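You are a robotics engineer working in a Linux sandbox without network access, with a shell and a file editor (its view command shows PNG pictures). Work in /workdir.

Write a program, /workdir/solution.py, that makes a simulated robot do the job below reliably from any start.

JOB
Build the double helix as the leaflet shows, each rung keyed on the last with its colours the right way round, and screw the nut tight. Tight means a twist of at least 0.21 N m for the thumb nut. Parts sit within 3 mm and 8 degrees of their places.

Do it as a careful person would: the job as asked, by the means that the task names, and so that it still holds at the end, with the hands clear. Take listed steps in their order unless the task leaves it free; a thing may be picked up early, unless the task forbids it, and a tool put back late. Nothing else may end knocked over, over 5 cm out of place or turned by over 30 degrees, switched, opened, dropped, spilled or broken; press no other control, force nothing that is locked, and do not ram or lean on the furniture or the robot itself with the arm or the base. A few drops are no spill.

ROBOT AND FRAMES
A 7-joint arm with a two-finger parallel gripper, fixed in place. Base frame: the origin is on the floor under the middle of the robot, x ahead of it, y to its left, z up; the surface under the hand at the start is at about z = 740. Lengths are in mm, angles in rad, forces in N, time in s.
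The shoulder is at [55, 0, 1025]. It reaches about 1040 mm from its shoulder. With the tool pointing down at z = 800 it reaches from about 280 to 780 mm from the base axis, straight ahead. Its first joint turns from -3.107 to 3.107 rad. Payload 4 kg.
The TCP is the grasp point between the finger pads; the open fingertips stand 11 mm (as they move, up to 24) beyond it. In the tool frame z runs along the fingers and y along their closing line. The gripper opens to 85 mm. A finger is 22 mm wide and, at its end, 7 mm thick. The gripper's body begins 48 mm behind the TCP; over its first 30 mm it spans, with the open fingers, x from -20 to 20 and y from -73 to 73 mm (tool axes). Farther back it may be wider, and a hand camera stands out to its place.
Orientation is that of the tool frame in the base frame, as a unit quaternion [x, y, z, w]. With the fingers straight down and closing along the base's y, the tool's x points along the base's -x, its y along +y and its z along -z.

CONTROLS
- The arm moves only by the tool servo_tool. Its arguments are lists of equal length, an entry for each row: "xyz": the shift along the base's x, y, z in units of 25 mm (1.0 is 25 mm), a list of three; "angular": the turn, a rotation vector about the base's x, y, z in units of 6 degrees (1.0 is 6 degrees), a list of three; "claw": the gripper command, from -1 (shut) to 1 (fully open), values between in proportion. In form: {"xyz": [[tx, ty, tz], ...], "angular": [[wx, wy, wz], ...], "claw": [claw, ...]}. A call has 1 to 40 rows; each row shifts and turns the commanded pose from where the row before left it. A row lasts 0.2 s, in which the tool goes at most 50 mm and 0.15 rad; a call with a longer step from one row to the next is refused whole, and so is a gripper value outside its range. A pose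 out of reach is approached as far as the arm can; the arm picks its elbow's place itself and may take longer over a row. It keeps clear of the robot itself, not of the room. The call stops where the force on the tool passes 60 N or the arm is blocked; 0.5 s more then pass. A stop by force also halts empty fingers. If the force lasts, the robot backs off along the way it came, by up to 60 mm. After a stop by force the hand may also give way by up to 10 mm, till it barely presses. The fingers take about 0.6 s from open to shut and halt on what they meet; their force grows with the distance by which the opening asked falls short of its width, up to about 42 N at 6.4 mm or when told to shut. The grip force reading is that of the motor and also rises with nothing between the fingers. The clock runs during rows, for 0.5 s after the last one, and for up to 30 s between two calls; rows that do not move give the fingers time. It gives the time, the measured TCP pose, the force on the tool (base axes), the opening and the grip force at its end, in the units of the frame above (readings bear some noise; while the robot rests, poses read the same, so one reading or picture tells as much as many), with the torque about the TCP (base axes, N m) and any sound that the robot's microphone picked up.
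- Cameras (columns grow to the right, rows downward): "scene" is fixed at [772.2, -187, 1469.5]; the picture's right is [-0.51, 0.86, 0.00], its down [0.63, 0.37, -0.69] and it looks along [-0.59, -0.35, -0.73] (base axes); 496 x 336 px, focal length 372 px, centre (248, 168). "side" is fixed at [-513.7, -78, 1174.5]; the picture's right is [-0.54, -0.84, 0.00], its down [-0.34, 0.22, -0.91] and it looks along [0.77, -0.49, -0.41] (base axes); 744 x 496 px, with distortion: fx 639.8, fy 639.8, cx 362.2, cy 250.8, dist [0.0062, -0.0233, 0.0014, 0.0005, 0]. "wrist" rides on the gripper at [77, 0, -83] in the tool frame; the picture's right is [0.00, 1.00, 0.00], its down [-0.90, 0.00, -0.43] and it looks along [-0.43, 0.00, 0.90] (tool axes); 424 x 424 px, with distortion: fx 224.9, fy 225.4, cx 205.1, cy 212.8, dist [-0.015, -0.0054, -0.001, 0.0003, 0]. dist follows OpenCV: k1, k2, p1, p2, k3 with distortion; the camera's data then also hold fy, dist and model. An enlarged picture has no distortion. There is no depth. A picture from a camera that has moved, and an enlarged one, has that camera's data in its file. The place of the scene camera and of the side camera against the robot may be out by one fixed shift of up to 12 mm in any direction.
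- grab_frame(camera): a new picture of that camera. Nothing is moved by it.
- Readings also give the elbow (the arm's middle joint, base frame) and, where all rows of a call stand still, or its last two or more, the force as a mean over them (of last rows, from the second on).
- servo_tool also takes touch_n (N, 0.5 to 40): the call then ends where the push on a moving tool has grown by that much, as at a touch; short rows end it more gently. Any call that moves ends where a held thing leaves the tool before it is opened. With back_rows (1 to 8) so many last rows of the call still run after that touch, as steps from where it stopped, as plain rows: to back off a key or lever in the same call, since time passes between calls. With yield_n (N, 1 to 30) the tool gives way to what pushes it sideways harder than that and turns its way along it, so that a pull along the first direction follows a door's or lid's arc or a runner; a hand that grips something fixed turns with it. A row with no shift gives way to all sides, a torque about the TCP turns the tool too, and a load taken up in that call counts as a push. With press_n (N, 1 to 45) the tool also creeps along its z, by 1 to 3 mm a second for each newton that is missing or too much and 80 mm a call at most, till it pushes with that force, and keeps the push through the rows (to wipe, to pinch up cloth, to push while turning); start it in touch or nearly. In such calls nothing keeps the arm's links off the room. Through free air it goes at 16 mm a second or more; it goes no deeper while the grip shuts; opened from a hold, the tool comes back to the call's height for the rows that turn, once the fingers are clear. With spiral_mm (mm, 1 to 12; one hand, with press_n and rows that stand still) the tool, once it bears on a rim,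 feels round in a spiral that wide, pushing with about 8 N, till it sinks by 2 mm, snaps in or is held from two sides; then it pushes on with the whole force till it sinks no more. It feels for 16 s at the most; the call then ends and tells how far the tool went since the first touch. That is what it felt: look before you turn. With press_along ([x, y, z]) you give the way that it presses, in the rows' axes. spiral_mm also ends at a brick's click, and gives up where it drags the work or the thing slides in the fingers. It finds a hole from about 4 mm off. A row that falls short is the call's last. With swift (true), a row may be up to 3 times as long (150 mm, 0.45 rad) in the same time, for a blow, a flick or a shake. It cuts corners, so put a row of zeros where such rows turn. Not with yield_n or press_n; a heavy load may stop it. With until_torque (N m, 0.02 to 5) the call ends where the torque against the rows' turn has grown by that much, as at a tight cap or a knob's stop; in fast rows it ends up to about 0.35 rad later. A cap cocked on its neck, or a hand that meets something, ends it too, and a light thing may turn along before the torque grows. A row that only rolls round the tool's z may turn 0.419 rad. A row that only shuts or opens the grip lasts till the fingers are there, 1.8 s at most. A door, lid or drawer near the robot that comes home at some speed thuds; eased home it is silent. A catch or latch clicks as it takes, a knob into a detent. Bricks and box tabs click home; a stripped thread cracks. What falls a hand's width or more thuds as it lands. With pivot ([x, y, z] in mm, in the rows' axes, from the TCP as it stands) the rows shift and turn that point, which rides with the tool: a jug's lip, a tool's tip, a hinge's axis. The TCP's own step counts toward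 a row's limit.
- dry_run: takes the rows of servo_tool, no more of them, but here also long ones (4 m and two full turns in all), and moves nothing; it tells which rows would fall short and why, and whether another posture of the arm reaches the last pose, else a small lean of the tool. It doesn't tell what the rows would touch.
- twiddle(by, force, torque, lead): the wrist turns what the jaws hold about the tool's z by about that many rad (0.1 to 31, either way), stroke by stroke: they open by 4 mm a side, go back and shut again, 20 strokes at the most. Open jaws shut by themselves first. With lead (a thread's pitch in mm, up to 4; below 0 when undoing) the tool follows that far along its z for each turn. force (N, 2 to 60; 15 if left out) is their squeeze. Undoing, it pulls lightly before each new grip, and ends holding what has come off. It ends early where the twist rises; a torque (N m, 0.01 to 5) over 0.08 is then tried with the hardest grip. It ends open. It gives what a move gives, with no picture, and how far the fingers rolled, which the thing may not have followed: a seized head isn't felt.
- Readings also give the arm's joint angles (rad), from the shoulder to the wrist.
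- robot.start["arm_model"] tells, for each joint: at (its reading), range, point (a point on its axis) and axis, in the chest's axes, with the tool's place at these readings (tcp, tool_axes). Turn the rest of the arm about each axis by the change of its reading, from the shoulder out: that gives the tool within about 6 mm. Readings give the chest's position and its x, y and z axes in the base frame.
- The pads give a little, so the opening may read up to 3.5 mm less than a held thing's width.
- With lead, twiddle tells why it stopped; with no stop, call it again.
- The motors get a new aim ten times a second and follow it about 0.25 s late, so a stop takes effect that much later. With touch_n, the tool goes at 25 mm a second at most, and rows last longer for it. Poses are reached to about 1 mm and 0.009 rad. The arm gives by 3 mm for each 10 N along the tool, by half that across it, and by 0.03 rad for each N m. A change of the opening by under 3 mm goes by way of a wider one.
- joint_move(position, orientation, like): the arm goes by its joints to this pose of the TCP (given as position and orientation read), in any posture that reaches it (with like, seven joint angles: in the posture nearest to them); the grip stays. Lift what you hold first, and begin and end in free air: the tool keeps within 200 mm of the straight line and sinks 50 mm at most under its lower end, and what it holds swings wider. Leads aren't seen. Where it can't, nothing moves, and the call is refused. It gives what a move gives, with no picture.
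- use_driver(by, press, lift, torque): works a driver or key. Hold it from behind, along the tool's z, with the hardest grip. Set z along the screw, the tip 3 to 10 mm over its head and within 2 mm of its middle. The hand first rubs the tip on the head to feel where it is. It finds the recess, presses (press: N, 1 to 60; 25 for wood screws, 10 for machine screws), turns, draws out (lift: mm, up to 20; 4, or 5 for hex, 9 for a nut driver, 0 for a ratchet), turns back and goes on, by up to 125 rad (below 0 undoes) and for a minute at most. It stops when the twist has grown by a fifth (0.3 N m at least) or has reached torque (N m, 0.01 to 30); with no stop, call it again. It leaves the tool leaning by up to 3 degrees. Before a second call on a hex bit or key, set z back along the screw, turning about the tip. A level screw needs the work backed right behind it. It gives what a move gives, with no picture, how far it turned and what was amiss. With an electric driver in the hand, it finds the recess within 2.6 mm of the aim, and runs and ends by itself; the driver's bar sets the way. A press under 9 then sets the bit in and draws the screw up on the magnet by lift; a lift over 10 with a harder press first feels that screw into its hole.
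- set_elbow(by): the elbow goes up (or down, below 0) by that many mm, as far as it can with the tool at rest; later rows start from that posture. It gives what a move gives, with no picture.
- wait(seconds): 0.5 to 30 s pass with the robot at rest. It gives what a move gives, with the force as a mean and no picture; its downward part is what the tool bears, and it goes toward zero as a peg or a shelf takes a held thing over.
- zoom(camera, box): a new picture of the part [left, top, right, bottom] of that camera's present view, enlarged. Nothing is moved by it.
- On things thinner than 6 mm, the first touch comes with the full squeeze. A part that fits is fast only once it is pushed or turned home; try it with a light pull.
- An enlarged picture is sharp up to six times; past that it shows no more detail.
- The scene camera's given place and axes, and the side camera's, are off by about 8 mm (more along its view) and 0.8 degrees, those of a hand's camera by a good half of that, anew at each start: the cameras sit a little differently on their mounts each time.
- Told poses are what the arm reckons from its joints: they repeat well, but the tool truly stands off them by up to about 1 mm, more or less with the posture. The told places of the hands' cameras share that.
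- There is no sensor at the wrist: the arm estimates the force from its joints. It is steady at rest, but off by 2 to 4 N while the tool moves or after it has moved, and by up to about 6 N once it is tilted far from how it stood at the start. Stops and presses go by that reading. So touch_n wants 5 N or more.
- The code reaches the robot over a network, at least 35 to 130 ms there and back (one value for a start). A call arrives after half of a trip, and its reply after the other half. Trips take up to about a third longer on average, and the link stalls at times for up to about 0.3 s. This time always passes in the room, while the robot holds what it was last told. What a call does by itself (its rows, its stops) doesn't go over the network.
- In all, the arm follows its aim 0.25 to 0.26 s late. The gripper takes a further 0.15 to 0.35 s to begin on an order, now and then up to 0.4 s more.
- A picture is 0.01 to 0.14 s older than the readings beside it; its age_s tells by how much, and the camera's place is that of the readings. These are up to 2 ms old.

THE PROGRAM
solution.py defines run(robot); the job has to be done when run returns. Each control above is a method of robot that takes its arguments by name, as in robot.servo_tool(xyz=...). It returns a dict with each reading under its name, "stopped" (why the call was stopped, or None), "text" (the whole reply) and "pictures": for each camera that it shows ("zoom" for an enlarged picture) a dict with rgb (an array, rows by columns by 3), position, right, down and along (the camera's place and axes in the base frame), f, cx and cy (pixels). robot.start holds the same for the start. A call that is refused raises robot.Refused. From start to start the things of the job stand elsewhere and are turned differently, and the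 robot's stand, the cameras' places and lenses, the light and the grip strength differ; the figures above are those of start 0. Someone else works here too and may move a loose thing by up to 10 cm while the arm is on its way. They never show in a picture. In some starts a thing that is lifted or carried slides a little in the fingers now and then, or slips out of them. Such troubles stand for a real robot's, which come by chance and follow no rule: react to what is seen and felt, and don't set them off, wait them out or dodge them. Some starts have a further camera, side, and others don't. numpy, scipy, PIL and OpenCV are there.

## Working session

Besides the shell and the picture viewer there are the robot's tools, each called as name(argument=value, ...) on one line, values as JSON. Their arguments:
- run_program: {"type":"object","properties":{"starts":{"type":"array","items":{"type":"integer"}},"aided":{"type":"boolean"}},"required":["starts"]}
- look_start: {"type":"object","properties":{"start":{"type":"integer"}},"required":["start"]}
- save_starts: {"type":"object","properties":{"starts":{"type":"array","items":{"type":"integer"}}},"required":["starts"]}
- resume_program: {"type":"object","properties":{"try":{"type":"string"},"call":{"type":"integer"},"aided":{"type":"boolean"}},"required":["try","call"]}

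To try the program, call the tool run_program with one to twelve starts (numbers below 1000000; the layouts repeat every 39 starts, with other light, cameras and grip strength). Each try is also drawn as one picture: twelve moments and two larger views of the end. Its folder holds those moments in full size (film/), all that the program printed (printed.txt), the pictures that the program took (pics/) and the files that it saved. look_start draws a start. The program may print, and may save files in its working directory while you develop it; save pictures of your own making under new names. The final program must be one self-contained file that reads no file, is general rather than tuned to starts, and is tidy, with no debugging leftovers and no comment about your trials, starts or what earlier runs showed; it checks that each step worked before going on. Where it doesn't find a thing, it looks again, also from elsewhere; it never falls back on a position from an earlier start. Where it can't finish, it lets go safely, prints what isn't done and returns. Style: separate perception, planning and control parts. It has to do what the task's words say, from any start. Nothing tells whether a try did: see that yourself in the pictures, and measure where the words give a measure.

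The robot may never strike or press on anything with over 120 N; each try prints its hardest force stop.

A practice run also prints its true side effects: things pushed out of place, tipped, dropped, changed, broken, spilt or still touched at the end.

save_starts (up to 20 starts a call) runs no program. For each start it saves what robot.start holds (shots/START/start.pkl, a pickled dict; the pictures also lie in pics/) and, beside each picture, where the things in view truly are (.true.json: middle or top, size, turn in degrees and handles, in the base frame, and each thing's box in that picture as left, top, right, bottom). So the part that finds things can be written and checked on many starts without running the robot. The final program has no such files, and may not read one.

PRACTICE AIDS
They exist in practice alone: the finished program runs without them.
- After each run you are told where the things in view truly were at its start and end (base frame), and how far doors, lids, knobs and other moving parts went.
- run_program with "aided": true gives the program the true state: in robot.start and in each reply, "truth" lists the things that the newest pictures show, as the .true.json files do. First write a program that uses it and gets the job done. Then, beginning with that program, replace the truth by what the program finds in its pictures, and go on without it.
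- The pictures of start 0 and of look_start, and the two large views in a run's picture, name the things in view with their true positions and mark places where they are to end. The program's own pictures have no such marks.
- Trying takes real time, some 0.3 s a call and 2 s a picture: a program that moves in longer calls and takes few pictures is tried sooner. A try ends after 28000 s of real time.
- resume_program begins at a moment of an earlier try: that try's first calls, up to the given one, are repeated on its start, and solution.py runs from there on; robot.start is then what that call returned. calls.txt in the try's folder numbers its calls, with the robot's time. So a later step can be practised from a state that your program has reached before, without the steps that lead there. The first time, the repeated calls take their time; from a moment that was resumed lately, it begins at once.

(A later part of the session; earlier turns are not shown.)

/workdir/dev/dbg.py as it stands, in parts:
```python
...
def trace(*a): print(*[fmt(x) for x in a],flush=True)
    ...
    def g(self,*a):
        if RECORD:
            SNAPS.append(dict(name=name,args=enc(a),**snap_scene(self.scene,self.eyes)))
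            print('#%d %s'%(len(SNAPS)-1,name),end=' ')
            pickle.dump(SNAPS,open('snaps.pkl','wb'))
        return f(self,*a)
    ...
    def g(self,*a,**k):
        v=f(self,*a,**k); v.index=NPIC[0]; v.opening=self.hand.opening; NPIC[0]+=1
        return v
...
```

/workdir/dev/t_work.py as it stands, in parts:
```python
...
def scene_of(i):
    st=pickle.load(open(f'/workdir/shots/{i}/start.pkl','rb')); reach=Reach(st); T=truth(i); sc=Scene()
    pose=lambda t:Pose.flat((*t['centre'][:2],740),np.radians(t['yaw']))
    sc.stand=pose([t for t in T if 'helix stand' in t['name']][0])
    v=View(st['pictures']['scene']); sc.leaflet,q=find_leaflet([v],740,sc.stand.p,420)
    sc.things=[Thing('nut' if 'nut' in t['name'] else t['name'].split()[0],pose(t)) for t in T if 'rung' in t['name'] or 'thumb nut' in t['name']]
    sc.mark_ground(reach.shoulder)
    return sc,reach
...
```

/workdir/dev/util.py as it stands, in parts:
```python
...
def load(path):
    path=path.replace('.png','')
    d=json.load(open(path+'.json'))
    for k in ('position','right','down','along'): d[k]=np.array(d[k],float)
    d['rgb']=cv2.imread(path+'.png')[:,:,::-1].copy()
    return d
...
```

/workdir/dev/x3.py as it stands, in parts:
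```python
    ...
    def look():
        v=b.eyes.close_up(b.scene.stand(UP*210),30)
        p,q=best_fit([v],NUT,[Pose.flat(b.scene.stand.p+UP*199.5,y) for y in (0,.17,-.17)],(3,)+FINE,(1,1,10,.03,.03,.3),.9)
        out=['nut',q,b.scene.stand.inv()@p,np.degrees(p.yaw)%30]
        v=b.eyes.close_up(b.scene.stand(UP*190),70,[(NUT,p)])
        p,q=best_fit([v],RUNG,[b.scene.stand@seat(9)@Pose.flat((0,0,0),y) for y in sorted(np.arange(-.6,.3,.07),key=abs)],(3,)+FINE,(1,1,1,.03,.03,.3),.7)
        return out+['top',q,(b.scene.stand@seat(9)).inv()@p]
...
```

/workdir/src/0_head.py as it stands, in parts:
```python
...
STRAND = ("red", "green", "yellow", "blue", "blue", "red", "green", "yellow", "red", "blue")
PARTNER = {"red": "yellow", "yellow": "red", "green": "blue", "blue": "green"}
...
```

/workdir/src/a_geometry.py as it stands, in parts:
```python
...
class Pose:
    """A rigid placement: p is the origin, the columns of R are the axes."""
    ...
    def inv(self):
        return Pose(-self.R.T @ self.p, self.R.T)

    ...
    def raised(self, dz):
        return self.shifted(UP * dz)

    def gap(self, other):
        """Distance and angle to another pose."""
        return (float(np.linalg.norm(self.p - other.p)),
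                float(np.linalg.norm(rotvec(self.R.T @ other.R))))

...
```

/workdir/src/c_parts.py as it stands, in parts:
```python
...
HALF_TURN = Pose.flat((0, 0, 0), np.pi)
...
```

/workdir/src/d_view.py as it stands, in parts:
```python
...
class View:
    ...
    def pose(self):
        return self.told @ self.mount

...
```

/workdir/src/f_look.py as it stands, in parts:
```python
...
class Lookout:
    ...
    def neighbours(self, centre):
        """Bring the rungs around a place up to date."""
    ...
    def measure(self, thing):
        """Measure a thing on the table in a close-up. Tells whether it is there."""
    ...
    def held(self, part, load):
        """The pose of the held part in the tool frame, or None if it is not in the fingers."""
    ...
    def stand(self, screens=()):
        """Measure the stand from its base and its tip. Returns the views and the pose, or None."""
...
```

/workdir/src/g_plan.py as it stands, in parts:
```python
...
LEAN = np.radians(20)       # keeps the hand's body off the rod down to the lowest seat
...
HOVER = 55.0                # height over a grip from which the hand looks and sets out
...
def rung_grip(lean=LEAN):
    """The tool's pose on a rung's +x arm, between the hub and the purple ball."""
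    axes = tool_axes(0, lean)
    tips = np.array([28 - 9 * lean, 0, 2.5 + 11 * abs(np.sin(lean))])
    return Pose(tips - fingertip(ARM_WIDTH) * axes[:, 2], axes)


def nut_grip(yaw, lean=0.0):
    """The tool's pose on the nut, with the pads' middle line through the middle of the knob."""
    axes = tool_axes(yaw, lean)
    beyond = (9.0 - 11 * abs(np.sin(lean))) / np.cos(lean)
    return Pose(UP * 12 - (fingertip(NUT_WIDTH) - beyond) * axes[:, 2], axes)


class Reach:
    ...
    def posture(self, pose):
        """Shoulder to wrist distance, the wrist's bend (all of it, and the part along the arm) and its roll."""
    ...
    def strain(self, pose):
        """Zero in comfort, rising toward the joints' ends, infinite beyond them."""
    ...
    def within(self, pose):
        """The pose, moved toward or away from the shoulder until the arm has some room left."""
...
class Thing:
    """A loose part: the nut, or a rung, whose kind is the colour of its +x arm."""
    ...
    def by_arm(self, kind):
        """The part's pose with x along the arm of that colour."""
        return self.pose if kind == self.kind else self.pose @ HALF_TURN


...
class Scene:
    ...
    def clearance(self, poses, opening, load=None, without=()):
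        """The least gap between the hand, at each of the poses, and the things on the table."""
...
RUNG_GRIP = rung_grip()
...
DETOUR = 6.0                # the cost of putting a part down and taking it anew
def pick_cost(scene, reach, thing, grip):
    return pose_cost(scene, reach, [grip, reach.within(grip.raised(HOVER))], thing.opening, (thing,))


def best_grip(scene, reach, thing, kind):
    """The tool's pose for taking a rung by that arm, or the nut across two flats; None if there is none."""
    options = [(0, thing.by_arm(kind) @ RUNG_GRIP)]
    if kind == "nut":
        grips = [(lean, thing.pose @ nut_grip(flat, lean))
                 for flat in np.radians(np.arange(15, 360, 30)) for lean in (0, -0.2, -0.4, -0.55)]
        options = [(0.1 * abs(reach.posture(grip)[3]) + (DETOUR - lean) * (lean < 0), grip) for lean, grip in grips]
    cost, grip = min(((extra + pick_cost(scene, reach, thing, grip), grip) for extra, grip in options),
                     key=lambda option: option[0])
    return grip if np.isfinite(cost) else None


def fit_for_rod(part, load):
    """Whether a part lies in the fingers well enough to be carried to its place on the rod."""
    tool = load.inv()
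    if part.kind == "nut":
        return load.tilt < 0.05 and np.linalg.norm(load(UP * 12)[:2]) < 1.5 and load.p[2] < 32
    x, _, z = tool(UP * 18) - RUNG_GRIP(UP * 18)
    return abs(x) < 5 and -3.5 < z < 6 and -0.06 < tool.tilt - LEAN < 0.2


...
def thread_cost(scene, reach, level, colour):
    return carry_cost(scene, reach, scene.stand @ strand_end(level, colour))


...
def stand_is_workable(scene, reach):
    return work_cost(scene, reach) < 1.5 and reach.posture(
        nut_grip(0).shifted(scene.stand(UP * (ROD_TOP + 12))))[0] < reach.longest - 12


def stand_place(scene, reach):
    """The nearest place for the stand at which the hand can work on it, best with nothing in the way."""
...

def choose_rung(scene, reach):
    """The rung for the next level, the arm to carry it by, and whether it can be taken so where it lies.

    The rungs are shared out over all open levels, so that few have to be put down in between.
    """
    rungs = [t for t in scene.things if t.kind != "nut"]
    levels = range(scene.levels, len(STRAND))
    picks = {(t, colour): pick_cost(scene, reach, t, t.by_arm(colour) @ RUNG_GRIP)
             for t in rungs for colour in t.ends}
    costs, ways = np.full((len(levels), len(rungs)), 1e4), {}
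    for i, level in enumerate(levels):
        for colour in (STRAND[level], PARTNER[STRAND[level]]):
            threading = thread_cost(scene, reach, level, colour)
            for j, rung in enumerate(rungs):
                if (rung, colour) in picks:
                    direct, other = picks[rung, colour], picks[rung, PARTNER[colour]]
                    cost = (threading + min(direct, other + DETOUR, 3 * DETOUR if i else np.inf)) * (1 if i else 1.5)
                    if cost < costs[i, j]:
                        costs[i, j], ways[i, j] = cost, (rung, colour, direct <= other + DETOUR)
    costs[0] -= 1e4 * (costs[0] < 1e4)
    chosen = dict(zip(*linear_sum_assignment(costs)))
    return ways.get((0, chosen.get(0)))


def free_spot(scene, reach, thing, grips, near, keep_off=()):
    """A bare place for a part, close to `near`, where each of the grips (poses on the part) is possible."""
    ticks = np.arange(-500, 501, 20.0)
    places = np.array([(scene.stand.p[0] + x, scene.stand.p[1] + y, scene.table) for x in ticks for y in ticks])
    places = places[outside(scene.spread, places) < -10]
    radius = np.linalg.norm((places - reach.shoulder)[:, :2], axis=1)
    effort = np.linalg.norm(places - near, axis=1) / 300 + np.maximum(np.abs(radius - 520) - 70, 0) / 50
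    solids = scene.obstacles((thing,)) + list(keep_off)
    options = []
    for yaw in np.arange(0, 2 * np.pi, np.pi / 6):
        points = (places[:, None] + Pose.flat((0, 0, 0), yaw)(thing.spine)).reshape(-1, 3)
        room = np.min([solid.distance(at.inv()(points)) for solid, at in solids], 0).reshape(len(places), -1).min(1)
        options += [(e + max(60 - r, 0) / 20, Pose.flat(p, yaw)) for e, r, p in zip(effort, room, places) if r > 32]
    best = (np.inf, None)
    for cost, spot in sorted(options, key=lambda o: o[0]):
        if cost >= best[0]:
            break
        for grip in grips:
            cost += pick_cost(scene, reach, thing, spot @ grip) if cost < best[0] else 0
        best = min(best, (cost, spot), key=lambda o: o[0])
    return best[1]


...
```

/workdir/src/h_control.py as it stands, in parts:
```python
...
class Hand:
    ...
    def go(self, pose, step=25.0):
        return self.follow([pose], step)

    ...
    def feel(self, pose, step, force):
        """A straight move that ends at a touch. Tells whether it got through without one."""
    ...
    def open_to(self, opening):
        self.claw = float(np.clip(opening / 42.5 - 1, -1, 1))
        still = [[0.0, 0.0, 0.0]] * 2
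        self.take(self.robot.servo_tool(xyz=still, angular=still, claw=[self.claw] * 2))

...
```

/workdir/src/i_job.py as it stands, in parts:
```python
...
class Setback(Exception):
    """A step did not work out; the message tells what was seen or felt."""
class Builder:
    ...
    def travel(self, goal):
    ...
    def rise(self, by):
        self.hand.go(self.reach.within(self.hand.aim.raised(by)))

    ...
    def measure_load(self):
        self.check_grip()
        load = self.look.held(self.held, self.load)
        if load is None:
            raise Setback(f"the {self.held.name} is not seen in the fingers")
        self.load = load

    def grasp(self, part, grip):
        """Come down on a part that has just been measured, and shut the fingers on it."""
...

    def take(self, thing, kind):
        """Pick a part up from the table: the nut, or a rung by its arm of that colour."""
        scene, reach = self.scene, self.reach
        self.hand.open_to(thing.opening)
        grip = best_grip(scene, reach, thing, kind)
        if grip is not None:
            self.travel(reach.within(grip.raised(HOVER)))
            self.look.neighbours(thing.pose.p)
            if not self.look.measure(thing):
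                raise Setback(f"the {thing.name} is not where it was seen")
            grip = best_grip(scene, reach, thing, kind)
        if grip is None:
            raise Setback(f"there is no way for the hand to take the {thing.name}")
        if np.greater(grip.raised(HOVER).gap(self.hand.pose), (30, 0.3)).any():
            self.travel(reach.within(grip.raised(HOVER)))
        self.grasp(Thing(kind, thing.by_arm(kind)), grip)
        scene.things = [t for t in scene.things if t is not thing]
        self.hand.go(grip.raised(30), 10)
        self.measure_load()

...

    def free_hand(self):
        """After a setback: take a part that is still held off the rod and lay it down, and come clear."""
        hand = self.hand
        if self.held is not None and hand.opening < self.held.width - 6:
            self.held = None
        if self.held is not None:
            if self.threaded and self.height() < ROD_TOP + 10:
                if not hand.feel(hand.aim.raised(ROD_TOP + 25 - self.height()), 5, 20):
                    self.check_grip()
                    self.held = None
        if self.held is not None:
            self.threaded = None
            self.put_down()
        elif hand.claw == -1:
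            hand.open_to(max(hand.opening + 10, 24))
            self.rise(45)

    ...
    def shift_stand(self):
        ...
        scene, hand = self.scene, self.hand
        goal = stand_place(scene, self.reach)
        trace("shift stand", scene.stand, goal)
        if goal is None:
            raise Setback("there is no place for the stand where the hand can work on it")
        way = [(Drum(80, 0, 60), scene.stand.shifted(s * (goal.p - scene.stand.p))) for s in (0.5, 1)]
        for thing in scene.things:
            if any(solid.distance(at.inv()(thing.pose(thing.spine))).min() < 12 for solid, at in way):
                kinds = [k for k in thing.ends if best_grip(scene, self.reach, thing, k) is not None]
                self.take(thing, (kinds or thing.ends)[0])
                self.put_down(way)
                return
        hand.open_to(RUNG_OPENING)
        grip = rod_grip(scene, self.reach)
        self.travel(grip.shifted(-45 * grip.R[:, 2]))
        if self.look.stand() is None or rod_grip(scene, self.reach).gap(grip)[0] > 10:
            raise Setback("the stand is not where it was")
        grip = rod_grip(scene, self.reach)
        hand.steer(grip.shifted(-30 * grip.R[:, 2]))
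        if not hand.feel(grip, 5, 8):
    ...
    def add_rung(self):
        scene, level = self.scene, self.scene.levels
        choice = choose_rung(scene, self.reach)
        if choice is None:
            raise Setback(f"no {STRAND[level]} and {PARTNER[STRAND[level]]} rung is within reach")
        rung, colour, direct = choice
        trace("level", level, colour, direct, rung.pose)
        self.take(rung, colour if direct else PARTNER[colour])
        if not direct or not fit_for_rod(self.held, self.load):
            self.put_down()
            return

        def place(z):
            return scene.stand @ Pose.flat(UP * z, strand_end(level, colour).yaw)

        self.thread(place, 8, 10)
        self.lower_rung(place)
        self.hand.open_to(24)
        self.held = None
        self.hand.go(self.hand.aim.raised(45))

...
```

```bash
cd /workdir; cat src/f_look.py; cat dev/build.sh dev/dbg.py dev/boot.py dev/t_work.py dev/mkresume.py dev/x3.py dev/sheet.py
```

```text
# --------------------------------------------------------------------------
# Perception: keeping track of the parts
# --------------------------------------------------------------------------

SURE = 0.5                                      # the share of an outline that proves a part is there
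FINE = (2, 1, 0.6, 0.4)
FREE = (10, 10, 10, 0.05, 0.05, 0.05)
UPRIGHT = (10, 10, 2, 0.003, 0.003, 0.1)
IN_FINGERS = (10, 3, 10, 0.05, 0.2, 0.05)
RUNG_SPAN = np.array([(-50, 0, 10), (50, 0, 10)], float)


def best_fit(views, shapes, guesses, reaches, slack, enough=0.7):
    """The best of the fits from several guesses; a good one ends the search."""
    best = (guesses[0], 0.0)
    for guess in guesses:
        best = max(best, fit(views, shapes, guess, reaches, slack), key=lambda f: f[1])
        if best[1] >= enough:
            break
    return best


def arm_colour(view, pose):
    """The colour of a rung's +x arm, judged from both arms; None if they do not tell."""
    colours = Colours(view.rgb, np.ones(view.rgb.shape[:2], bool))
    top = np.array([(x, y, 15.0) for x in range(16, 42, 2) for y in range(-6, 7, 2)])
    votes = dict.fromkeys(PARTNER, 0)
    for end, name_of in ((pose, str), (pose @ HALF_TURN, PARTNER.get)):
        points = end(top)
        columns, rows = view.project(points[view.shows(points)]).round().astype(int).T
        for name in PARTNER:
            votes[name_of(name)] += int(colours.mask(name)[rows, columns].sum())
    best = max(votes, key=votes.get)
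    return best if votes[best] >= max(12, 0.7 * sum(votes.values())) else None


def overlap(a, b):
    """Whether two sightings claim the same piece of table."""
    spots = [t.pose(np.multiply(t.spine, 0.7)) for t in (a, b)]
    return np.linalg.norm(spots[0][:, None] - spots[1], axis=2).min() < 19


def distinct(sightings):
    """The things among (thing, confidence) pairs, the surer one winning where two overlap."""
    things = []
    for thing, _ in sorted(sightings, key=lambda s: -s[1]):
        if not any(overlap(thing, other) for other in things):
            things.append(thing)
    return things


class Lookout:
    """Measures parts in pictures taken from where the hand is, and notes them in the scene."""

    def __init__(self, eyes, scene):
        self.eyes, self.scene = eyes, scene

    def screens(self):
        scene, screens = self.scene, []
        if scene.stand is not None:
            screens += [(STAND, scene.stand)] + helix_screens(scene.stand, scene.levels)
        if scene.leaflet is not None:
            screens.append(([LEAFLET_BODY], scene.leaflet))
        return screens

    def rungs(self, view, centre, radius):
        found = find_rungs(view.behind(self.screens()), self.scene.table, centre, radius)
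        return [(Thing(kind, Pose.flat(pose.p, pose.yaw)), q) for kind, pose, q in found if q > SURE]

    def stands(self, view, centre, radius):
        return find_stand(view, self.scene.table, centre, radius)

    def take_stock(self, views):
        """Note the leaflet and all rungs that the views show."""
        scene = self.scene
        searches = [(scene.stand.p, 420)] if scene.leaflet is None else [(scene.leaflet.p, 32), (scene.stand.p, 420)]
        for centre, radius in searches:
            leaflet, q = find_leaflet(views[:5], scene.table, centre, radius)
            trace("leaflet", q, leaflet)
            if q > 0.5:
                scene.leaflet = leaflet
                break
        seen = [sighting for view in views for sighting in self.rungs(view, view.pose.p, 400)]
        scene.things = distinct(seen) + [t for t in scene.things if t.kind == "nut"]
        trace("stock", len(views), scene.stand, [(t.kind, t.pose) for t in scene.things])

    def nut(self, view, centre, radius):
        """The nut, if a close-up bears out one of the dark spots in the view."""
        spots = find_nuts(view.behind(self.screens()), self.scene.table, centre, radius)
        for pose, q in sorted(spots, key=lambda f: -f[1])[:2]:
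            thing = Thing("nut", pose)
            if q > SURE and self.measure(thing):
                return thing
        return None

    def neighbours(self, centre):
        """Bring the rungs around a place up to date."""
        view = self.eyes.frame()
        seen = distinct(self.rungs(view, centre, 230))
        view = view.behind(self.screens())
        for old in list(self.scene.things):
            new = next((t for t in seen if overlap(t, old)), None)
            if new is not None and new.kind == old.kind:
                old.pose = new.pose
                seen.remove(new)
            elif new is not None:
                self.scene.things.remove(old)
        self.scene.things += seen

    def measure(self, thing):
        """Measure a thing on the table in a close-up. Tells whether it is there."""
        nut = thing.kind == "nut"
        view = self.eyes.close_up(thing.pose(UP * 10 if nut else RUNG_SPAN), 30 if nut else 22, self.screens())
        guesses = [thing.pose @ Pose.flat(r * heading(a), 0.17 * nut * k)
                   for k, (r, a) in enumerate([(0, 0)] + [(r, a * np.pi / 3) for r in (5, 10) for a in range(6)])]
        pose, q = best_fit([view], thing.model, guesses, (4, 3) + FINE, UPRIGHT[:5] + (0.3,), 0.8)
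        trace("measure", thing.kind, q, thing.pose.inv() @ pose)
        if q < (0.68 if nut else 0.6) or abs(pose.p[2] - self.scene.table) > (3 if self.eyes.calibrated else 9):
            return False
        thing.pose = Pose.flat(pose.p, pose.yaw)
        return nut or arm_colour(view, pose) == thing.kind

    def held(self, part, load):
        """The pose of the held part in the tool frame, or None if it is not in the fingers."""
        tool, shapes = self.eyes.hand.pose, part.model
        start = tool @ load
        if shapes is NUT:
            view = self.eyes.close_up(start(UP * 10), 26)
        else:
            view = self.eyes.close_up(start([(0, 0, 17), WHITE_BALL, PURPLE_BALL]), 12)
        pose, q = fit([view], shapes, start, FINE, IN_FINGERS)
        if q < 0.65:
            view = self.eyes.close_up(tool(UP * 20), 60)
            slid = [tool @ Pose.step((x, 0, z + 18, 0, pitch, 0)) @ Pose(-UP * 18) @ load
                    for pitch in (0, 0.15, -0.15, 0.35, -0.35) for x in (0, 5, -5) for z in (0, 5)]
            pose, q = max((pose, q), best_fit([view], shapes, slid, (4, 3) + FINE, IN_FINGERS), key=lambda f: f[1])
        trace("held", q, tool.inv() @ pose)
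        return tool.inv() @ pose if q > SURE - 0.05 else None

    def stand(self, screens=()):
        """Measure the stand from its base and its tip. Returns the views and the pose, or None."""
        scene, eyes = self.scene, self.eyes
        pose = scene.stand
        loose = (10, 10, 10, 0.01, 0.01, 0.1)
        for again in (False, True):
            if again or not eyes.calibrated:
                found = self.stands(eyes.frame(screens=screens), scene.stand.p, 220)
                pose = max(found, key=lambda f: f[1], default=(pose,))[0]
            hidden = [*screens, *helix_screens(pose, scene.levels)]
            base = eyes.close_up(pose(UP * 10), 82, hidden)
            pose, q = fit([base], STAND_BASE, pose, (4, 3, 2, 1), UPRIGHT if eyes.calibrated else loose)
            if q > SURE:
                views = [base, eyes.close_up(pose(UP * (ROD_TOP - 14)), 22, hidden)]
                pose, q = fit(views, STAND, pose, (4, 3) + FINE, UPRIGHT if eyes.calibrated else FREE)
                tip = fit(views[1:], STAND, pose, FINE[-1:], np.full(6, 1e-3))[1]
                trace("stand", q, tip, pose)
                if min(q, tip) > SURE - 0.1:
                    scene.stand = Pose.flat(pose(UP * ROD_TOP) - UP * ROD_TOP, pose.yaw)
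                    return views, pose
        return None

    def on_rod(self, place):
        """The rung at or just over a place on the stand, or None."""
        view = self.eyes.close_up(place(RUNG_SPAN), 24, [(STAND, self.scene.stand)])
        turns = sorted(np.radians(np.arange(-84, 91, 6)), key=abs)
        guesses = [place] + [place @ Pose.flat(UP * KEY_HEIGHT, yaw) for yaw in turns]
        pose, q = best_fit([view], RUNG, guesses, (3,) + FINE, (3, 3, 5, 0.05, 0.05, 0.1), 0.6)
        trace("on rod", q, place.inv() @ pose)
        colour = arm_colour(view, pose)
        return Thing(colour, pose) if q > SURE - 0.05 and colour else None

    def nut_on_rod(self):
        """The pose of the nut on the thread, or None."""
        stand = self.scene.stand
        view = self.eyes.close_up(stand(UP * (NUT_SEAT + 14)), 32)
        guesses = [Pose.flat(stand(UP * (NUT_SEAT + z)), yaw) for z in (3, 0, 7) for yaw in (0, 0.17, -0.17)]
        pose, q = best_fit([view], NUT, guesses, (3,) + FINE, (1, 1, 10, 0.03, 0.03, 0.3), 0.9)
        trace("nut on rod", q, stand.inv() @ pose)
        return pose if q > 0.68 else None
#!/bin/bash
# usage: build.sh [extra files]
cd /workdir; python3 - "$@" <<'PY'
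import glob,sys
open('solution.py','w').write('\n\n'.join(open(f).read() for f in sorted(glob.glob('src/*.py'))+sys.argv[1:]))
PY
python3 -m py_compile solution.py
np.set_printoptions(suppress=True,precision=2,linewidth=200)
def fmt(x):
    if isinstance(x,Pose):
        r=np.degrees(rotvec(turn(-UP*x.yaw)@x.R))
        if abs(r[0])>90: r=np.degrees(rotvec(turn(-UP*x.yaw)@x.R@DOWNWARD))
        return '<%.1f %.1f %.1f|%.1f %.1f %.1f>'%(*x.p,r[0],r[1],np.degrees(x.yaw))
    if isinstance(x,Hand):
        o=x.reply
        extra=[l for l in o['text'].split('\n') if l.split(':')[0] not in ('time','position','orientation','force','mean force','ft_torque','opening','gripper_force','joint angles','elbow','chest position','chest axes',"joints allow a turn about the tool's z of") and not l.startswith('stopped')]
        return 't%.0f %s e%s F%s o%.1f j%s %s %s'%(o['time'],fmt(x.pose),(x.pose.p-x.aim.p).round(1),o['force'],o['opening'],np.round(o['joint angles'],1),(o['stopped'] or '')[:120],extra or '')
    if isinstance(x,(float,np.floating)): return '%.2f'%x
    if isinstance(x,(list,tuple)): return '['+' '.join(fmt(y) for y in x)+']'
    return str(x)
def trace(*a): print(*[fmt(x) for x in a],flush=True)
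_take=Hand.take
def _take2(self,reply,anchor=False):
    _take(self,reply,anchor)
    t=reply.get('text','')
    if 'heard' in t or (reply.get('stopped') and "row's line" not in reply['stopped']): trace('!!',self)
Hand.take=_take2
import pickle
SNAPS=[]; NPIC=[0]
def enc(x):
    if isinstance(x,Pose): return ('P',x.p,x.R)
    if isinstance(x,Thing): return ('T',x.kind,enc(x.pose))
    for n in ('RUNG','NUT','STAND'):
        if x is globals()[n]: return ('S',n)
    if isinstance(x,View): return ('V',x.index,enc(x.mount),enc(x.screens[0][1]) if x.screens else None,x.opening)
    if isinstance(x,(list,tuple)): return ('L',[enc(y) for y in x])
    return ('X',x)
def snap_scene(scene,eyes):
    h=eyes.hand
    return dict(table=scene.table,stand=enc(scene.stand),levels=scene.levels,leaflet=enc(scene.leaflet),things=enc(scene.things),
      spread=None if scene.spread is None else scene.spread.points,ground=None if scene.ground is None else scene.ground.points,
      mount=enc(eyes.mount),cal=eyes.calibrated,pose=enc(h.pose),aim=enc(h.aim),roll=h.roll,opening=h.opening,pic=NPIC[0])
def _wrap(name):
    f=getattr(Lookout,name)
    def g(self,*a):
        if RECORD:
            SNAPS.append(dict(name=name,args=enc(a),**snap_scene(self.scene,self.eyes)))
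            print('#%d %s'%(len(SNAPS)-1,name),end=' ')
            pickle.dump(SNAPS,open('snaps.pkl','wb'))
        return f(self,*a)
    setattr(Lookout,name,g)
RECORD=__name__=='<run_path>'
for _n in [n for n in vars(Lookout) if not n.startswith('_') and n not in ('screens','rungs','take_stock','stands')]: _wrap(_n)
def _count(name):
    f=getattr(Eyes,name)
    def g(self,*a,**k):
        v=f(self,*a,**k); v.index=NPIC[0]; v.opening=self.hand.opening; NPIC[0]+=1
        return v
    setattr(Eyes,name,g)
_count('frame'); _count('close_up')
import sys,glob,json,pickle,time
sys.path.insert(0,'/workdir/dev')
from util import load
for _f in sorted(glob.glob('/workdir/src/*.py')): exec(compile(open(_f).read(),_f,'exec'))
exec(open('/workdir/dev/dbg.py').read())
def draw(view,S,pose,k=1,im=None,col=(0,0,255)):
    if im is None: im=cv2.resize(view.rgb[:,:,::-1].astype(np.uint8),None,fx=k,fy=k,interpolation=cv2.INTER_CUBIC)
    P,_=visible_outline(S,pose.inv()(view.pose.p)); P=pose(P); P=P[view.shows(P)]
    for u in view.project(P): cv2.circle(im,tuple(np.round((u+.5)*k*8-4).astype(int)),9,col,-1,cv2.LINE_AA,3)
    return im
def truth(i):
    T={}
    for f in glob.glob(f'/workdir/shots/{i}/pics/*.true.json'):
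        for t in json.load(open(f))['things']: T[(t['name'],tuple(t['centre']))]=t
    return list(T.values())
def pics_of(run):
    return [f for f in sorted(glob.glob(f'/workdir/runs/{run}*/pics/*.png'),key=lambda f:int(f.split('/')[-1].split('_')[0])) if '/000_' not in f]
class Replay:
    """fake robot that hands out the recorded pictures from an index on"""
    def __init__(s,run,k):
        s.files=pics_of(run); s.k=k; s.used=[]
        st=int(glob.glob(f'/workdir/runs/{run}*')[0].split('start')[-1])
        s.start=pickle.load(open('/workdir/shots/0/start.pkl','rb'))
        s.first=load(glob.glob(f'/workdir/runs/{run}*/pics/000_wrist.png')[0])
    def next(s,key):
        f=s.files[s.k]; s.k+=1; s.used.append(f)
        assert (key=='zoom')==('zoom' in f),(key,f)
        return {'pictures':{key:load(f)}}
    def grab_frame(s,camera): return s.next(camera)
    def zoom(s,camera,box): return s.next('zoom')
def restore(run,i):
    sn=pickle.load(open(glob.glob(f'/workdir/runs/{run}*/snaps.pkl')[0],'rb'))[i]
    rob=Replay(run,sn['pic']); hand=Hand(rob); eyes=Eyes(rob,hand); eyes.first=View(rob.first); scene=Scene()
    def dec(x):
        k=x[0]
        if k=='P': return Pose(x[1],x[2])
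        if k=='T': return Thing(x[1],dec(x[2]))
        if k=='S': return globals()[x[1]]
        if k=='L': return [dec(y) for y in x[1]]
        if k=='V': return View(load(rob.files[x[1]]),dec(x[2]),[(finger_screens(x[4],1 if sn['cal'] else 9),dec(x[3]))] if x[3] else [])
        return x[1]
    for k in ('stand','leaflet','things'): setattr(scene,k,dec(sn[k]))
    scene.table,scene.levels=sn['table'],sn['levels']
    for k in ('spread','ground'): setattr(scene,k,None if sn[k] is None else ConvexHull(sn[k]))
    eyes.mount,eyes.calibrated=dec(sn['mount']),sn['cal']
    hand.pose,hand.aim,hand.roll,hand.opening=dec(sn['pose']),dec(sn['aim']),sn['roll'],sn['opening']
    look=Lookout(eyes,scene); args=dec(sn['args'])
    return look,sn['name'],args
from boot import *
def scene_of(i):
    st=pickle.load(open(f'/workdir/shots/{i}/start.pkl','rb')); reach=Reach(st); T=truth(i); sc=Scene()
    pose=lambda t:Pose.flat((*t['centre'][:2],740),np.radians(t['yaw']))
    sc.stand=pose([t for t in T if 'helix stand' in t['name']][0])
    v=View(st['pictures']['scene']); sc.leaflet,q=find_leaflet([v],740,sc.stand.p,420)
    sc.things=[Thing('nut' if 'nut' in t['name'] else t['name'].split()[0],pose(t)) for t in T if 'rung' in t['name'] or 'thumb nut' in t['name']]
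    sc.mark_ground(reach.shoulder)
    return sc,reach
if __name__=='__main__':
  for i in range(20):
    sc,reach=scene_of(i); t=time.time()
    ok=stand_is_workable(sc,reach); out=[i,np.linalg.norm((sc.stand.p-reach.shoulder)[:2]),work_cost(sc,reach),ok]
    if not ok:
        g=stand_place(sc,reach); out+=[g and (g.p-sc.stand.p).round()]; sc.stand=g or sc.stand
    n=0
    for level in range(10):
        sc.levels=level; c=choose_rung(sc,reach)
        if c is None: out.append('NONE'); break
        out.append(c[1][0]+('' if c[2] else '*')); sc.things.remove(c[0])
    g=best_grip(sc,reach,sc.things[0],'nut')
    trace(*out,'nut',g and g.tilt,time.time()-t)
# usage: mkresume.py run snap  -> dev/state.py with restore_into(builder)
import sys,glob,pickle,base64
sn=pickle.load(open(glob.glob(f'/workdir/runs/{sys.argv[1]}*/snaps.pkl')[0],'rb'))[int(sys.argv[2])]
open('/workdir/dev/state.py','w').write('''
import base64
SN=pickle.loads(base64.b64decode(%r))
def dec(x):
    k=x[0]
    if k=='P': return Pose(x[1],x[2])
    if k=='T': return Thing(x[1],dec(x[2]))
    if k=='L': return [dec(y) for y in x[1]]
    return x[1]
def resumed(robot):
    if 'wrist' not in robot.start.get('pictures',{}): robot.start.setdefault('pictures',{}).update(robot.grab_frame(camera='wrist')['pictures'])
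    w=robot.wait(seconds=0.5)
    for k in w:
        if k!='pictures': robot.start.setdefault(k,w[k])
    if 'arm_model' not in robot.start: robot.start['arm_model']=%r
    b=Builder(robot); sc=b.scene
    for k in ('stand','leaflet','things'): setattr(sc,k,dec(SN[k]))
    sc.table,sc.levels=SN['table'],SN['levels']
    for k in ('spread','ground'): setattr(sc,k,None if SN[k] is None else ConvexHull(SN[k]))
    b.eyes.mount,b.eyes.calibrated=dec(SN['mount']),SN['cal']
    b.hand.claw=-1 if robot.start['gripper_force']>10 else b.hand.opening/42.5-1
    b.middle=bearing(sc.stand.p-b.reach.shoulder)
    return b
'''%(base64.b64encode(pickle.dumps(sn)),pickle.load(open('/workdir/shots/0/start.pkl','rb'))['arm_model']))
def run(robot):
    b=resumed(robot); hand=b.hand
    def look():
        v=b.eyes.close_up(b.scene.stand(UP*210),30)
        p,q=best_fit([v],NUT,[Pose.flat(b.scene.stand.p+UP*199.5,y) for y in (0,.17,-.17)],(3,)+FINE,(1,1,10,.03,.03,.3),.9)
        out=['nut',q,b.scene.stand.inv()@p,np.degrees(p.yaw)%30]
        v=b.eyes.close_up(b.scene.stand(UP*190),70,[(NUT,p)])
        p,q=best_fit([v],RUNG,[b.scene.stand@seat(9)@Pose.flat((0,0,0),y) for y in sorted(np.arange(-.6,.3,.07),key=abs)],(3,)+FINE,(1,1,1,.03,.03,.3),.7)
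        return out+['top',q,(b.scene.stand@seat(9)).inv()@p]
    trace(look())
    for k,t in enumerate((.3,.3,.38,.38,.45,.45)):
        r=robot.twiddle(by=.3,force=40,torque=t,lead=1.25); hand.take(r,True); trace(t,r['time'],hand.pose,r['stopped'],r['fingers rolled'],r['strokes'],look())
import sys
from PIL import Image
out=sys.argv[1]; cols=int(sys.argv[2]); w=int(sys.argv[3]); fs=sys.argv[4:]
ims=[Image.open(f).convert('RGB') for f in fs]
ims=[i.resize((w,int(i.height*w/i.width)),Image.LANCZOS) for i in ims]
h=max(i.height for i in ims)
W=Image.new('RGB',(w*cols,h*((len(ims)+cols-1)//cols)))
for k,i in enumerate(ims): W.paste(i,((k%cols)*w,(k//cols)*h))
W.save(out)
```

```bash
cd /workdir/dev; cat > t2.py <<'E'
from t_work import *
for i in range(20):
    sc,reach=scene_of(i)
    rungs=[t for t in sc.things if t.kind!='nut']
    out=[]
    for t in rungs:
        c=[pick_cost(sc,reach,t,t.by_arm(k)@RUNG_GRIP) for k in t.ends]
        if not np.isfinite(min(c)): out.append((t.kind,np.linalg.norm((t.pose.p-reach.shoulder)[:2]),[reach.strain(t.by_arm(k)@RUNG_GRIP) for k in t.ends],[sc.clearance([t.by_arm(k)@RUNG_GRIP],30,without=(t,))[0] for k in t.ends]))
    trace(i,len(rungs),sum(t.kind=='red' for t in rungs),[t.kind for t in sc.things],out)
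E
python3 t2.py
```

```text
0 10 5 [red green red green green red green red red green nut] []
1 10 5 [red green red green green red green red red green nut] []
2 10 5 [red green red green green red green red red green nut] [[green 684.66 [inf 0.00] [27.79 -8.16]]]
3 10 5 [red green red green green red green red red green nut] []
4 10 5 [red green red green green red green red red green nut] []
5 10 5 [red green red green green red green red red green nut] []
6 10 5 [red green red green green red green red red green nut] []
7 10 5 [red green red green green red green red red green nut] []
8 10 5 [red green red green green red green red red green nut] [[red 461.08 [0.00 inf] [-12.15 22.42]]]
9 10 5 [red green red green green red green red red green nut] [[red 381.95 [0.00 inf] [3.95 89.12]]]
10 10 5 [red green red green green red green red red green nut] []
11 10 5 [red green red green green red green red red green nut] []
12 10 5 [red green red green green red green red red green nut] []
13 10 5 [red green red green green red green red red green nut] []
14 10 5 [red green red green green red green red red green nut] []
15 10 5 [red green red green green red green red red green nut] []
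16 10 5 [red green red green green red green red red green nut] []
17 10 5 [red green red green green red green red red green nut] []
18 10 5 [red green red green green red green red red green nut] []
19 10 5 [red green red green green red green red red green nut] []
```

```bash
cd /workdir/dev; cat > t2.py <<'E'
from t_work import *
for i in range(20):
    sc,reach=scene_of(i)
    if not stand_is_workable(sc,reach): sc.stand=stand_place(sc,reach)
    for level in range(10):
        sc.levels=level; c=choose_rung(sc,reach)
        if c is None:
            print(i,level,STRAND[level],[thread_cost(sc,reach,level,k) for k in (STRAND[level],PARTNER[STRAND[level]])])
            for t in sc.things:
                if t.kind=='nut': continue
                gs=[t.by_arm(k)@RUNG_GRIP for k in t.ends]
                trace('   ',t.kind,np.linalg.norm((t.pose.p-reach.shoulder)[:2]),'dstand',np.linalg.norm(t.pose.p-sc.stand.p),[reach.strain(g) for g in gs],[list(sc.clearance([g,g.raised(55)],30,without=(t,))) for g in gs],[sc.clearance([g],30,without=(t,'stand'))[0] for g in gs])
            break
        sc.things.remove(c[0])
E
python3 t2.py
```

```text
1 8 red [0.0, 0.0]
    red 566.59 dstand 188.35 [0.20 1.03] [[-3.97 28.02] [-33.26 -9.91]] [-3.97 100.01]
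    green 403.12 dstand 212.00 [inf 0.00] [[22.29 28.52] [70.80 70.80]] [22.29 78.78]
2 9 blue [inf, 0.0]
    green 684.66 dstand 310.58 [inf 0.00] [[49.79 90.43] [-8.16 0.18]] [49.79 -8.16]
4 9 blue [inf, 0.0]
    green 457.14 dstand 191.64 [0.00 inf] [[-36.13 -25.44] [135.37 141.17]] [159.52 166.32]
5 9 blue [0.0, 0.0]
    green 283.13 dstand 214.40 [0.00 inf] [[2.14 6.53] [142.97 148.70]] [196.84 142.97]
6 9 blue [inf, 0.0]
    green 403.63 dstand 171.33 [0.00 inf] [[-36.35 -11.16] [108.58 118.76]] [166.54 200.00]
7 8 red [0.0, inf]
    red 602.22 dstand 143.56 [inf 0.25] [[13.95 33.17] [-5.83 -5.83]] [13.95 40.21]
    green 441.35 dstand 160.00 [0.00 inf] [[12.50 12.50] [81.99 84.84]] [40.10 117.01]
8 8 red [0.43776676859261143, inf]
    red 461.08 dstand 154.35 [0.00 inf] [[-64.67 -50.90] [99.73 104.68]] [148.26 122.25]
    green 468.41 dstand 334.15 [0.55 0.00] [[3.55 9.93] [114.00 114.00]] [3.55 114.00]
9 7 yellow [0.0, inf]
    red 381.95 dstand 177.40 [0.00 inf] [[-39.18 -33.90] [89.12 109.22]] [82.34 89.12]
    red 554.56 dstand 117.00 [0.02 0.86] [[-29.28 2.70] [-1.71 -1.71]] [-29.28 75.26]
    green 467.13 dstand 282.24 [0.00 0.00] [[54.80 68.16] [36.23 59.20]] [78.88 36.23]
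10 8 red [0.22424018967399761, 0.0]
    red 608.18 dstand 127.78 [inf 0.58] [[17.96 23.87] [-2.67 -2.67]] [17.96 95.85]
    green 608.15 dstand 317.91 [0.23 inf] [[86.14 86.14] [31.57 34.97]] [86.14 31.57]
16 8 red [0.0, 0.0]
    green 612.17 dstand 363.30 [0.18 inf] [[75.26 75.26] [-2.73 4.63]] [75.26 -2.73]
    red 600.89 dstand 203.59 [0.71 0.00] [[-8.37 23.62] [-19.19 -18.37]] [-8.37 91.39]
19 7 yellow [inf, 0.0]
    green 665.38 dstand 315.55 [0.49 inf] [[82.80 82.80] [-24.05 -11.84]] [82.80 -24.05]
    red 644.05 dstand 132.40 [inf 0.02] [[25.40 37.48] [4.00 4.00]] [25.40 93.06]
    red 673.75 dstand 127.20 [0.00 inf] [[-5.77 -5.77] [2.45 34.44]] [104.18 2.45]
```

```bash
cd /workdir; python3 - <<'E'
import re
p='src/g_plan.py'; s=open(p).read()
a=s.index('def best_grip('); b=s.index('def fit_for_rod(')
s=s[:a]+'''def ways_to_take(reach, thing, colour):
    """(extra cost, the end that is held, the tool's pose); a way that does not suit the rod means a detour."""
    if thing.kind == "nut":
        grips = [(lean, thing.pose @ nut_grip(flat, lean))
                 for flat in np.radians(np.arange(15, 360, 30)) for lean in (0, -0.2, -0.4, -0.55)]
        return [(0.1 * abs(reach.posture(grip)[3]) + (DETOUR - lean) * (lean < 0), "nut", grip) for lean, grip in grips]
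    return [(0, colour, thing.by_arm(colour) @ RUNG_GRIP)] + [
        (DETOUR + abs(lean - LEAN) + 0.5 * k, kind, thing.by_arm(kind) @ rung_grip(lean) @ roll)
        for kind in thing.ends for lean in (LEAN, 0, -LEAN) for k, roll in enumerate((Pose(), HALF_TURN))]


def best_grip(scene, reach, thing, colour):
    """The cheapest of the ways to take a part, best by its arm of that colour; its cost is infinite if none works."""
    best = (np.inf, None, None)
    for extra, kind, grip in sorted(ways_to_take(reach, thing, colour), key=lambda way: way[0]):
        if extra < best[0]:
            best = min(best, (extra + pick_cost(scene, reach, thing, grip), kind, grip), key=lambda way: way[0])
    return best


'''+s[b:]
s=s.replace('''    return abs(x) < 5 and -3.5 < z < 6 and -0.06 < tool.tilt - LEAN < 0.2
''','''    return abs(x) < 5 and -3.5 < z < 6 and tool.tilt > LEAN - 0.06 and tool.gap(RUNG_GRIP)[1] < 0.2
''')
a=s.index('def choose_rung('); b=s.index('def free_spot(')
s=s[:a]+'''def choose_rung(scene, reach):
    """The rung for the next level and the arm to carry it by, or None.

    The rungs are shared out over all open levels, so that few have to be put down in between.
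    """
    rungs = [t for t in scene.things if t.kind != "nut"]
    costs, ways = np.full((len(STRAND) - scene.levels, len(rungs)), 1e4), {}
    later = copy.copy(scene)
    for i, own in enumerate(STRAND[scene.levels:]):
        later.levels = scene.levels + i
        for colour in (own, PARTNER[own]):
            threading = thread_cost(later, reach, later.levels, colour)
            for j, rung in enumerate(rungs):
                if colour not in rung.ends or np.isinf(threading):
                    continue
                if i == 0:
                    cost = 1.2 * (threading + best_grip(scene, reach, rung, colour)[0])
                else:
                    cost = threading + min(pick_cost(later, reach, rung, rung.by_arm(colour) @ RUNG_GRIP), 1.5 * DETOUR)
                if cost < costs[i, j]:
                    costs[i, j], ways[i, j] = cost, (rung, colour)
    costs[0] -= 1e4 * (costs[0] < 1e4)
    chosen = dict(zip(*linear_sum_assignment(costs)))
    return ways.get((0, chosen.get(0)))


'''+s[b:]
open(p,'w').write(s)

p='src/i_job.py'; s=open(p).read()
a=s.index('    def take(self'); b=s.index('    def free_hand(')
s=s[:a]+'''    def take(self, thing, colour):
        """Pick a part up from the table; a rung, if it can be, by its arm of that colour."""
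        scene, reach = self.scene, self.reach
        self.hand.open_to(thing.opening)
        for _ in range(3):
            _, kind, grip = best_grip(scene, reach, thing, colour)
            if grip is None:
                raise Setback(f"there is no way for the hand to take the {thing.name}")
            self.travel(reach.within(grip.raised(HOVER)))
            self.look.neighbours(thing.pose.p)
            if not self.look.measure(thing):
                raise Setback(f"the {thing.name} is not where it was seen")
            _, kind, grip = best_grip(scene, reach, thing, colour)
            if grip is not None and np.less(reach.within(grip.raised(HOVER)).gap(self.hand.pose), (25, 0.3)).all():
                break
        else:
            raise Setback(f"no way of taking the {thing.name} holds at a closer look")
        self.grasp(Thing(kind, thing.by_arm(kind)), grip)
        scene.things = [t for t in scene.things if t is not thing]
        self.hand.go(grip.raised(30), 10)
        self.measure_load()

    def put_down(self, colour=None, keep_off=()):
        """Lay the held part on a bare place of the table where it can be taken for the rod, by that arm."""
        hand, thing = self.hand, self.held
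        again = nut_grip(0) if thing.kind == "nut" else thing.pose.inv() @ thing.by_arm(colour or thing.kind) @ RUNG_GRIP
        spot = free_spot(self.scene, self.reach, thing, [self.load.inv(), again], hand.pose.p, keep_off)
        if spot is None:
            raise Setback(f"there is no room to lay the {thing.name} down")
        self.travel(self.reach.within(spot.raised(HOVER) @ self.load.inv()))
        self.load = self.look.held(thing, self.load) or self.load
        hand.go(spot.raised(35) @ self.load.inv())
        hand.feel(spot.raised(-1.5) @ self.load.inv(), 4, 7)
        trace("put", hand, spot.inv() @ hand.pose @ self.load)
        self.stale |= (hand.pose @ self.load).p[2] > self.scene.table + 3
        hand.open_to(thing.opening)
        thing.pose, self.held = spot, None
        self.scene.things.append(thing)
        self.rise(HOVER)

'''+s[b:]
s=s.replace('''                kinds = [k for k in thing.ends if best_grip(scene, self.reach, thing, k) is not None]
                self.take(thing, (kinds or thing.ends)[0])
                self.put_down(way)
''','''                self.take(thing, thing.kind)
                self.put_down(keep_off=way)
''')
s=s.replace('''        rung, colour, direct = choice
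        trace("level", level, colour, direct, rung.pose)
        self.take(rung, colour if direct else PARTNER[colour])
        if not direct or not fit_for_rod(self.held, self.load):
            self.put_down()
            return
''','''        rung, colour = choice
        trace("level", level, colour, rung.pose)
        self.take(rung, colour)
        if self.held.kind != colour or not fit_for_rod(self.held, self.load):
            self.put_down(colour)
            return
''')
open(p,'w').write(s)

p='dev/t_work.py'; s=open(p).read()
a=s.index('    n=0')
s=s[:a]+'''    for level in range(10):
        sc.levels=level; c=choose_rung(sc,reach)
        if c is None: out.append('NONE'); break
        cost,kind,g=best_grip(sc,reach,*c)
        if cost>=DETOUR:
            th=Thing(kind,c[0].by_arm(kind)); sc.things.remove(c[0])
            spot=free_spot(sc,reach,th,[th.pose.inv()@g,th.pose.inv()@th.by_arm(c[1])@RUNG_GRIP],g.p)
            out.append(c[1][0]+'*%.1f/%s'%(cost,spot and int(np.linalg.norm(spot.p-g.p))))
        else:
            out.append(c[1][0]); sc.things.remove(c[0])
    g=best_grip(sc,reach,sc.things[0],'nut')
    trace(*out,'nut',g[0],time.time()-t)
'''
open(p,'w').write(s)
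E
cd dev; python3 t_work.py
```

```text
0 571.40 0.48 True y b r b b r g y y g nut 6.25 0.49
1 396.36 0.00 True y b r g g r g y y b nut 0.02 0.61
2 657.87 0.41 True y g y b*6.3/380 b r*6.3/55 b r y g nut 6.52 0.44
3 463.17 0.00 True r g y b b y g r y b nut 0.15 0.61
4 631.97 0.64 True y b*6.3/27 r b b r g y y g nut 0.70 0.39
5 470.54 0.00 True r g y b g r b y y b nut 0.01 0.59
6 571.71 0.26 True y b*6.2/36 r b b r g r r g nut 0.29 0.55
7 547.62 0.04 True y g r g g y b y r g nut 6.44 0.48
8 589.94 0.44 True y b r*6.4/49 g g y g y r b nut 6.41 0.51
9 534.27 0.06 True y g r*6.3/37 g g y b y r b nut 0.02 0.51
10 590.65 0.30 True y b r g b r g y y g nut 6.44 0.39
11 532.90 1.41 True y b y g b r g y y g nut 6.41 0.34
12 604.24 0.68 True r g y b g y b y y b nut 0.53 0.25
13 383.12 0.00 True r g y b b y g r r g nut 0.02 0.29
14 517.51 0.88 True y b r g g r g r r b nut 0.01 0.28
15 692.72 inf False [-4. 36.  0.] r g y g g y b r*6.0/93 r b nut 0.60 0.35
16 441.20 0.00 True r*6.0/30 g r b g y g r y g nut 6.42 0.33
17 536.99 0.03 True r g y g g y b y r b nut 6.40 0.26
18 490.36 0.17 True r g r b g r b y y g nut 6.40 0.32
19 605.85 0.59 True r g y b b y g r y g nut 6.24 0.22
```

```bash
cd /workdir; dev/build.sh dev/dbg.py
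```

```text
(no output)
```

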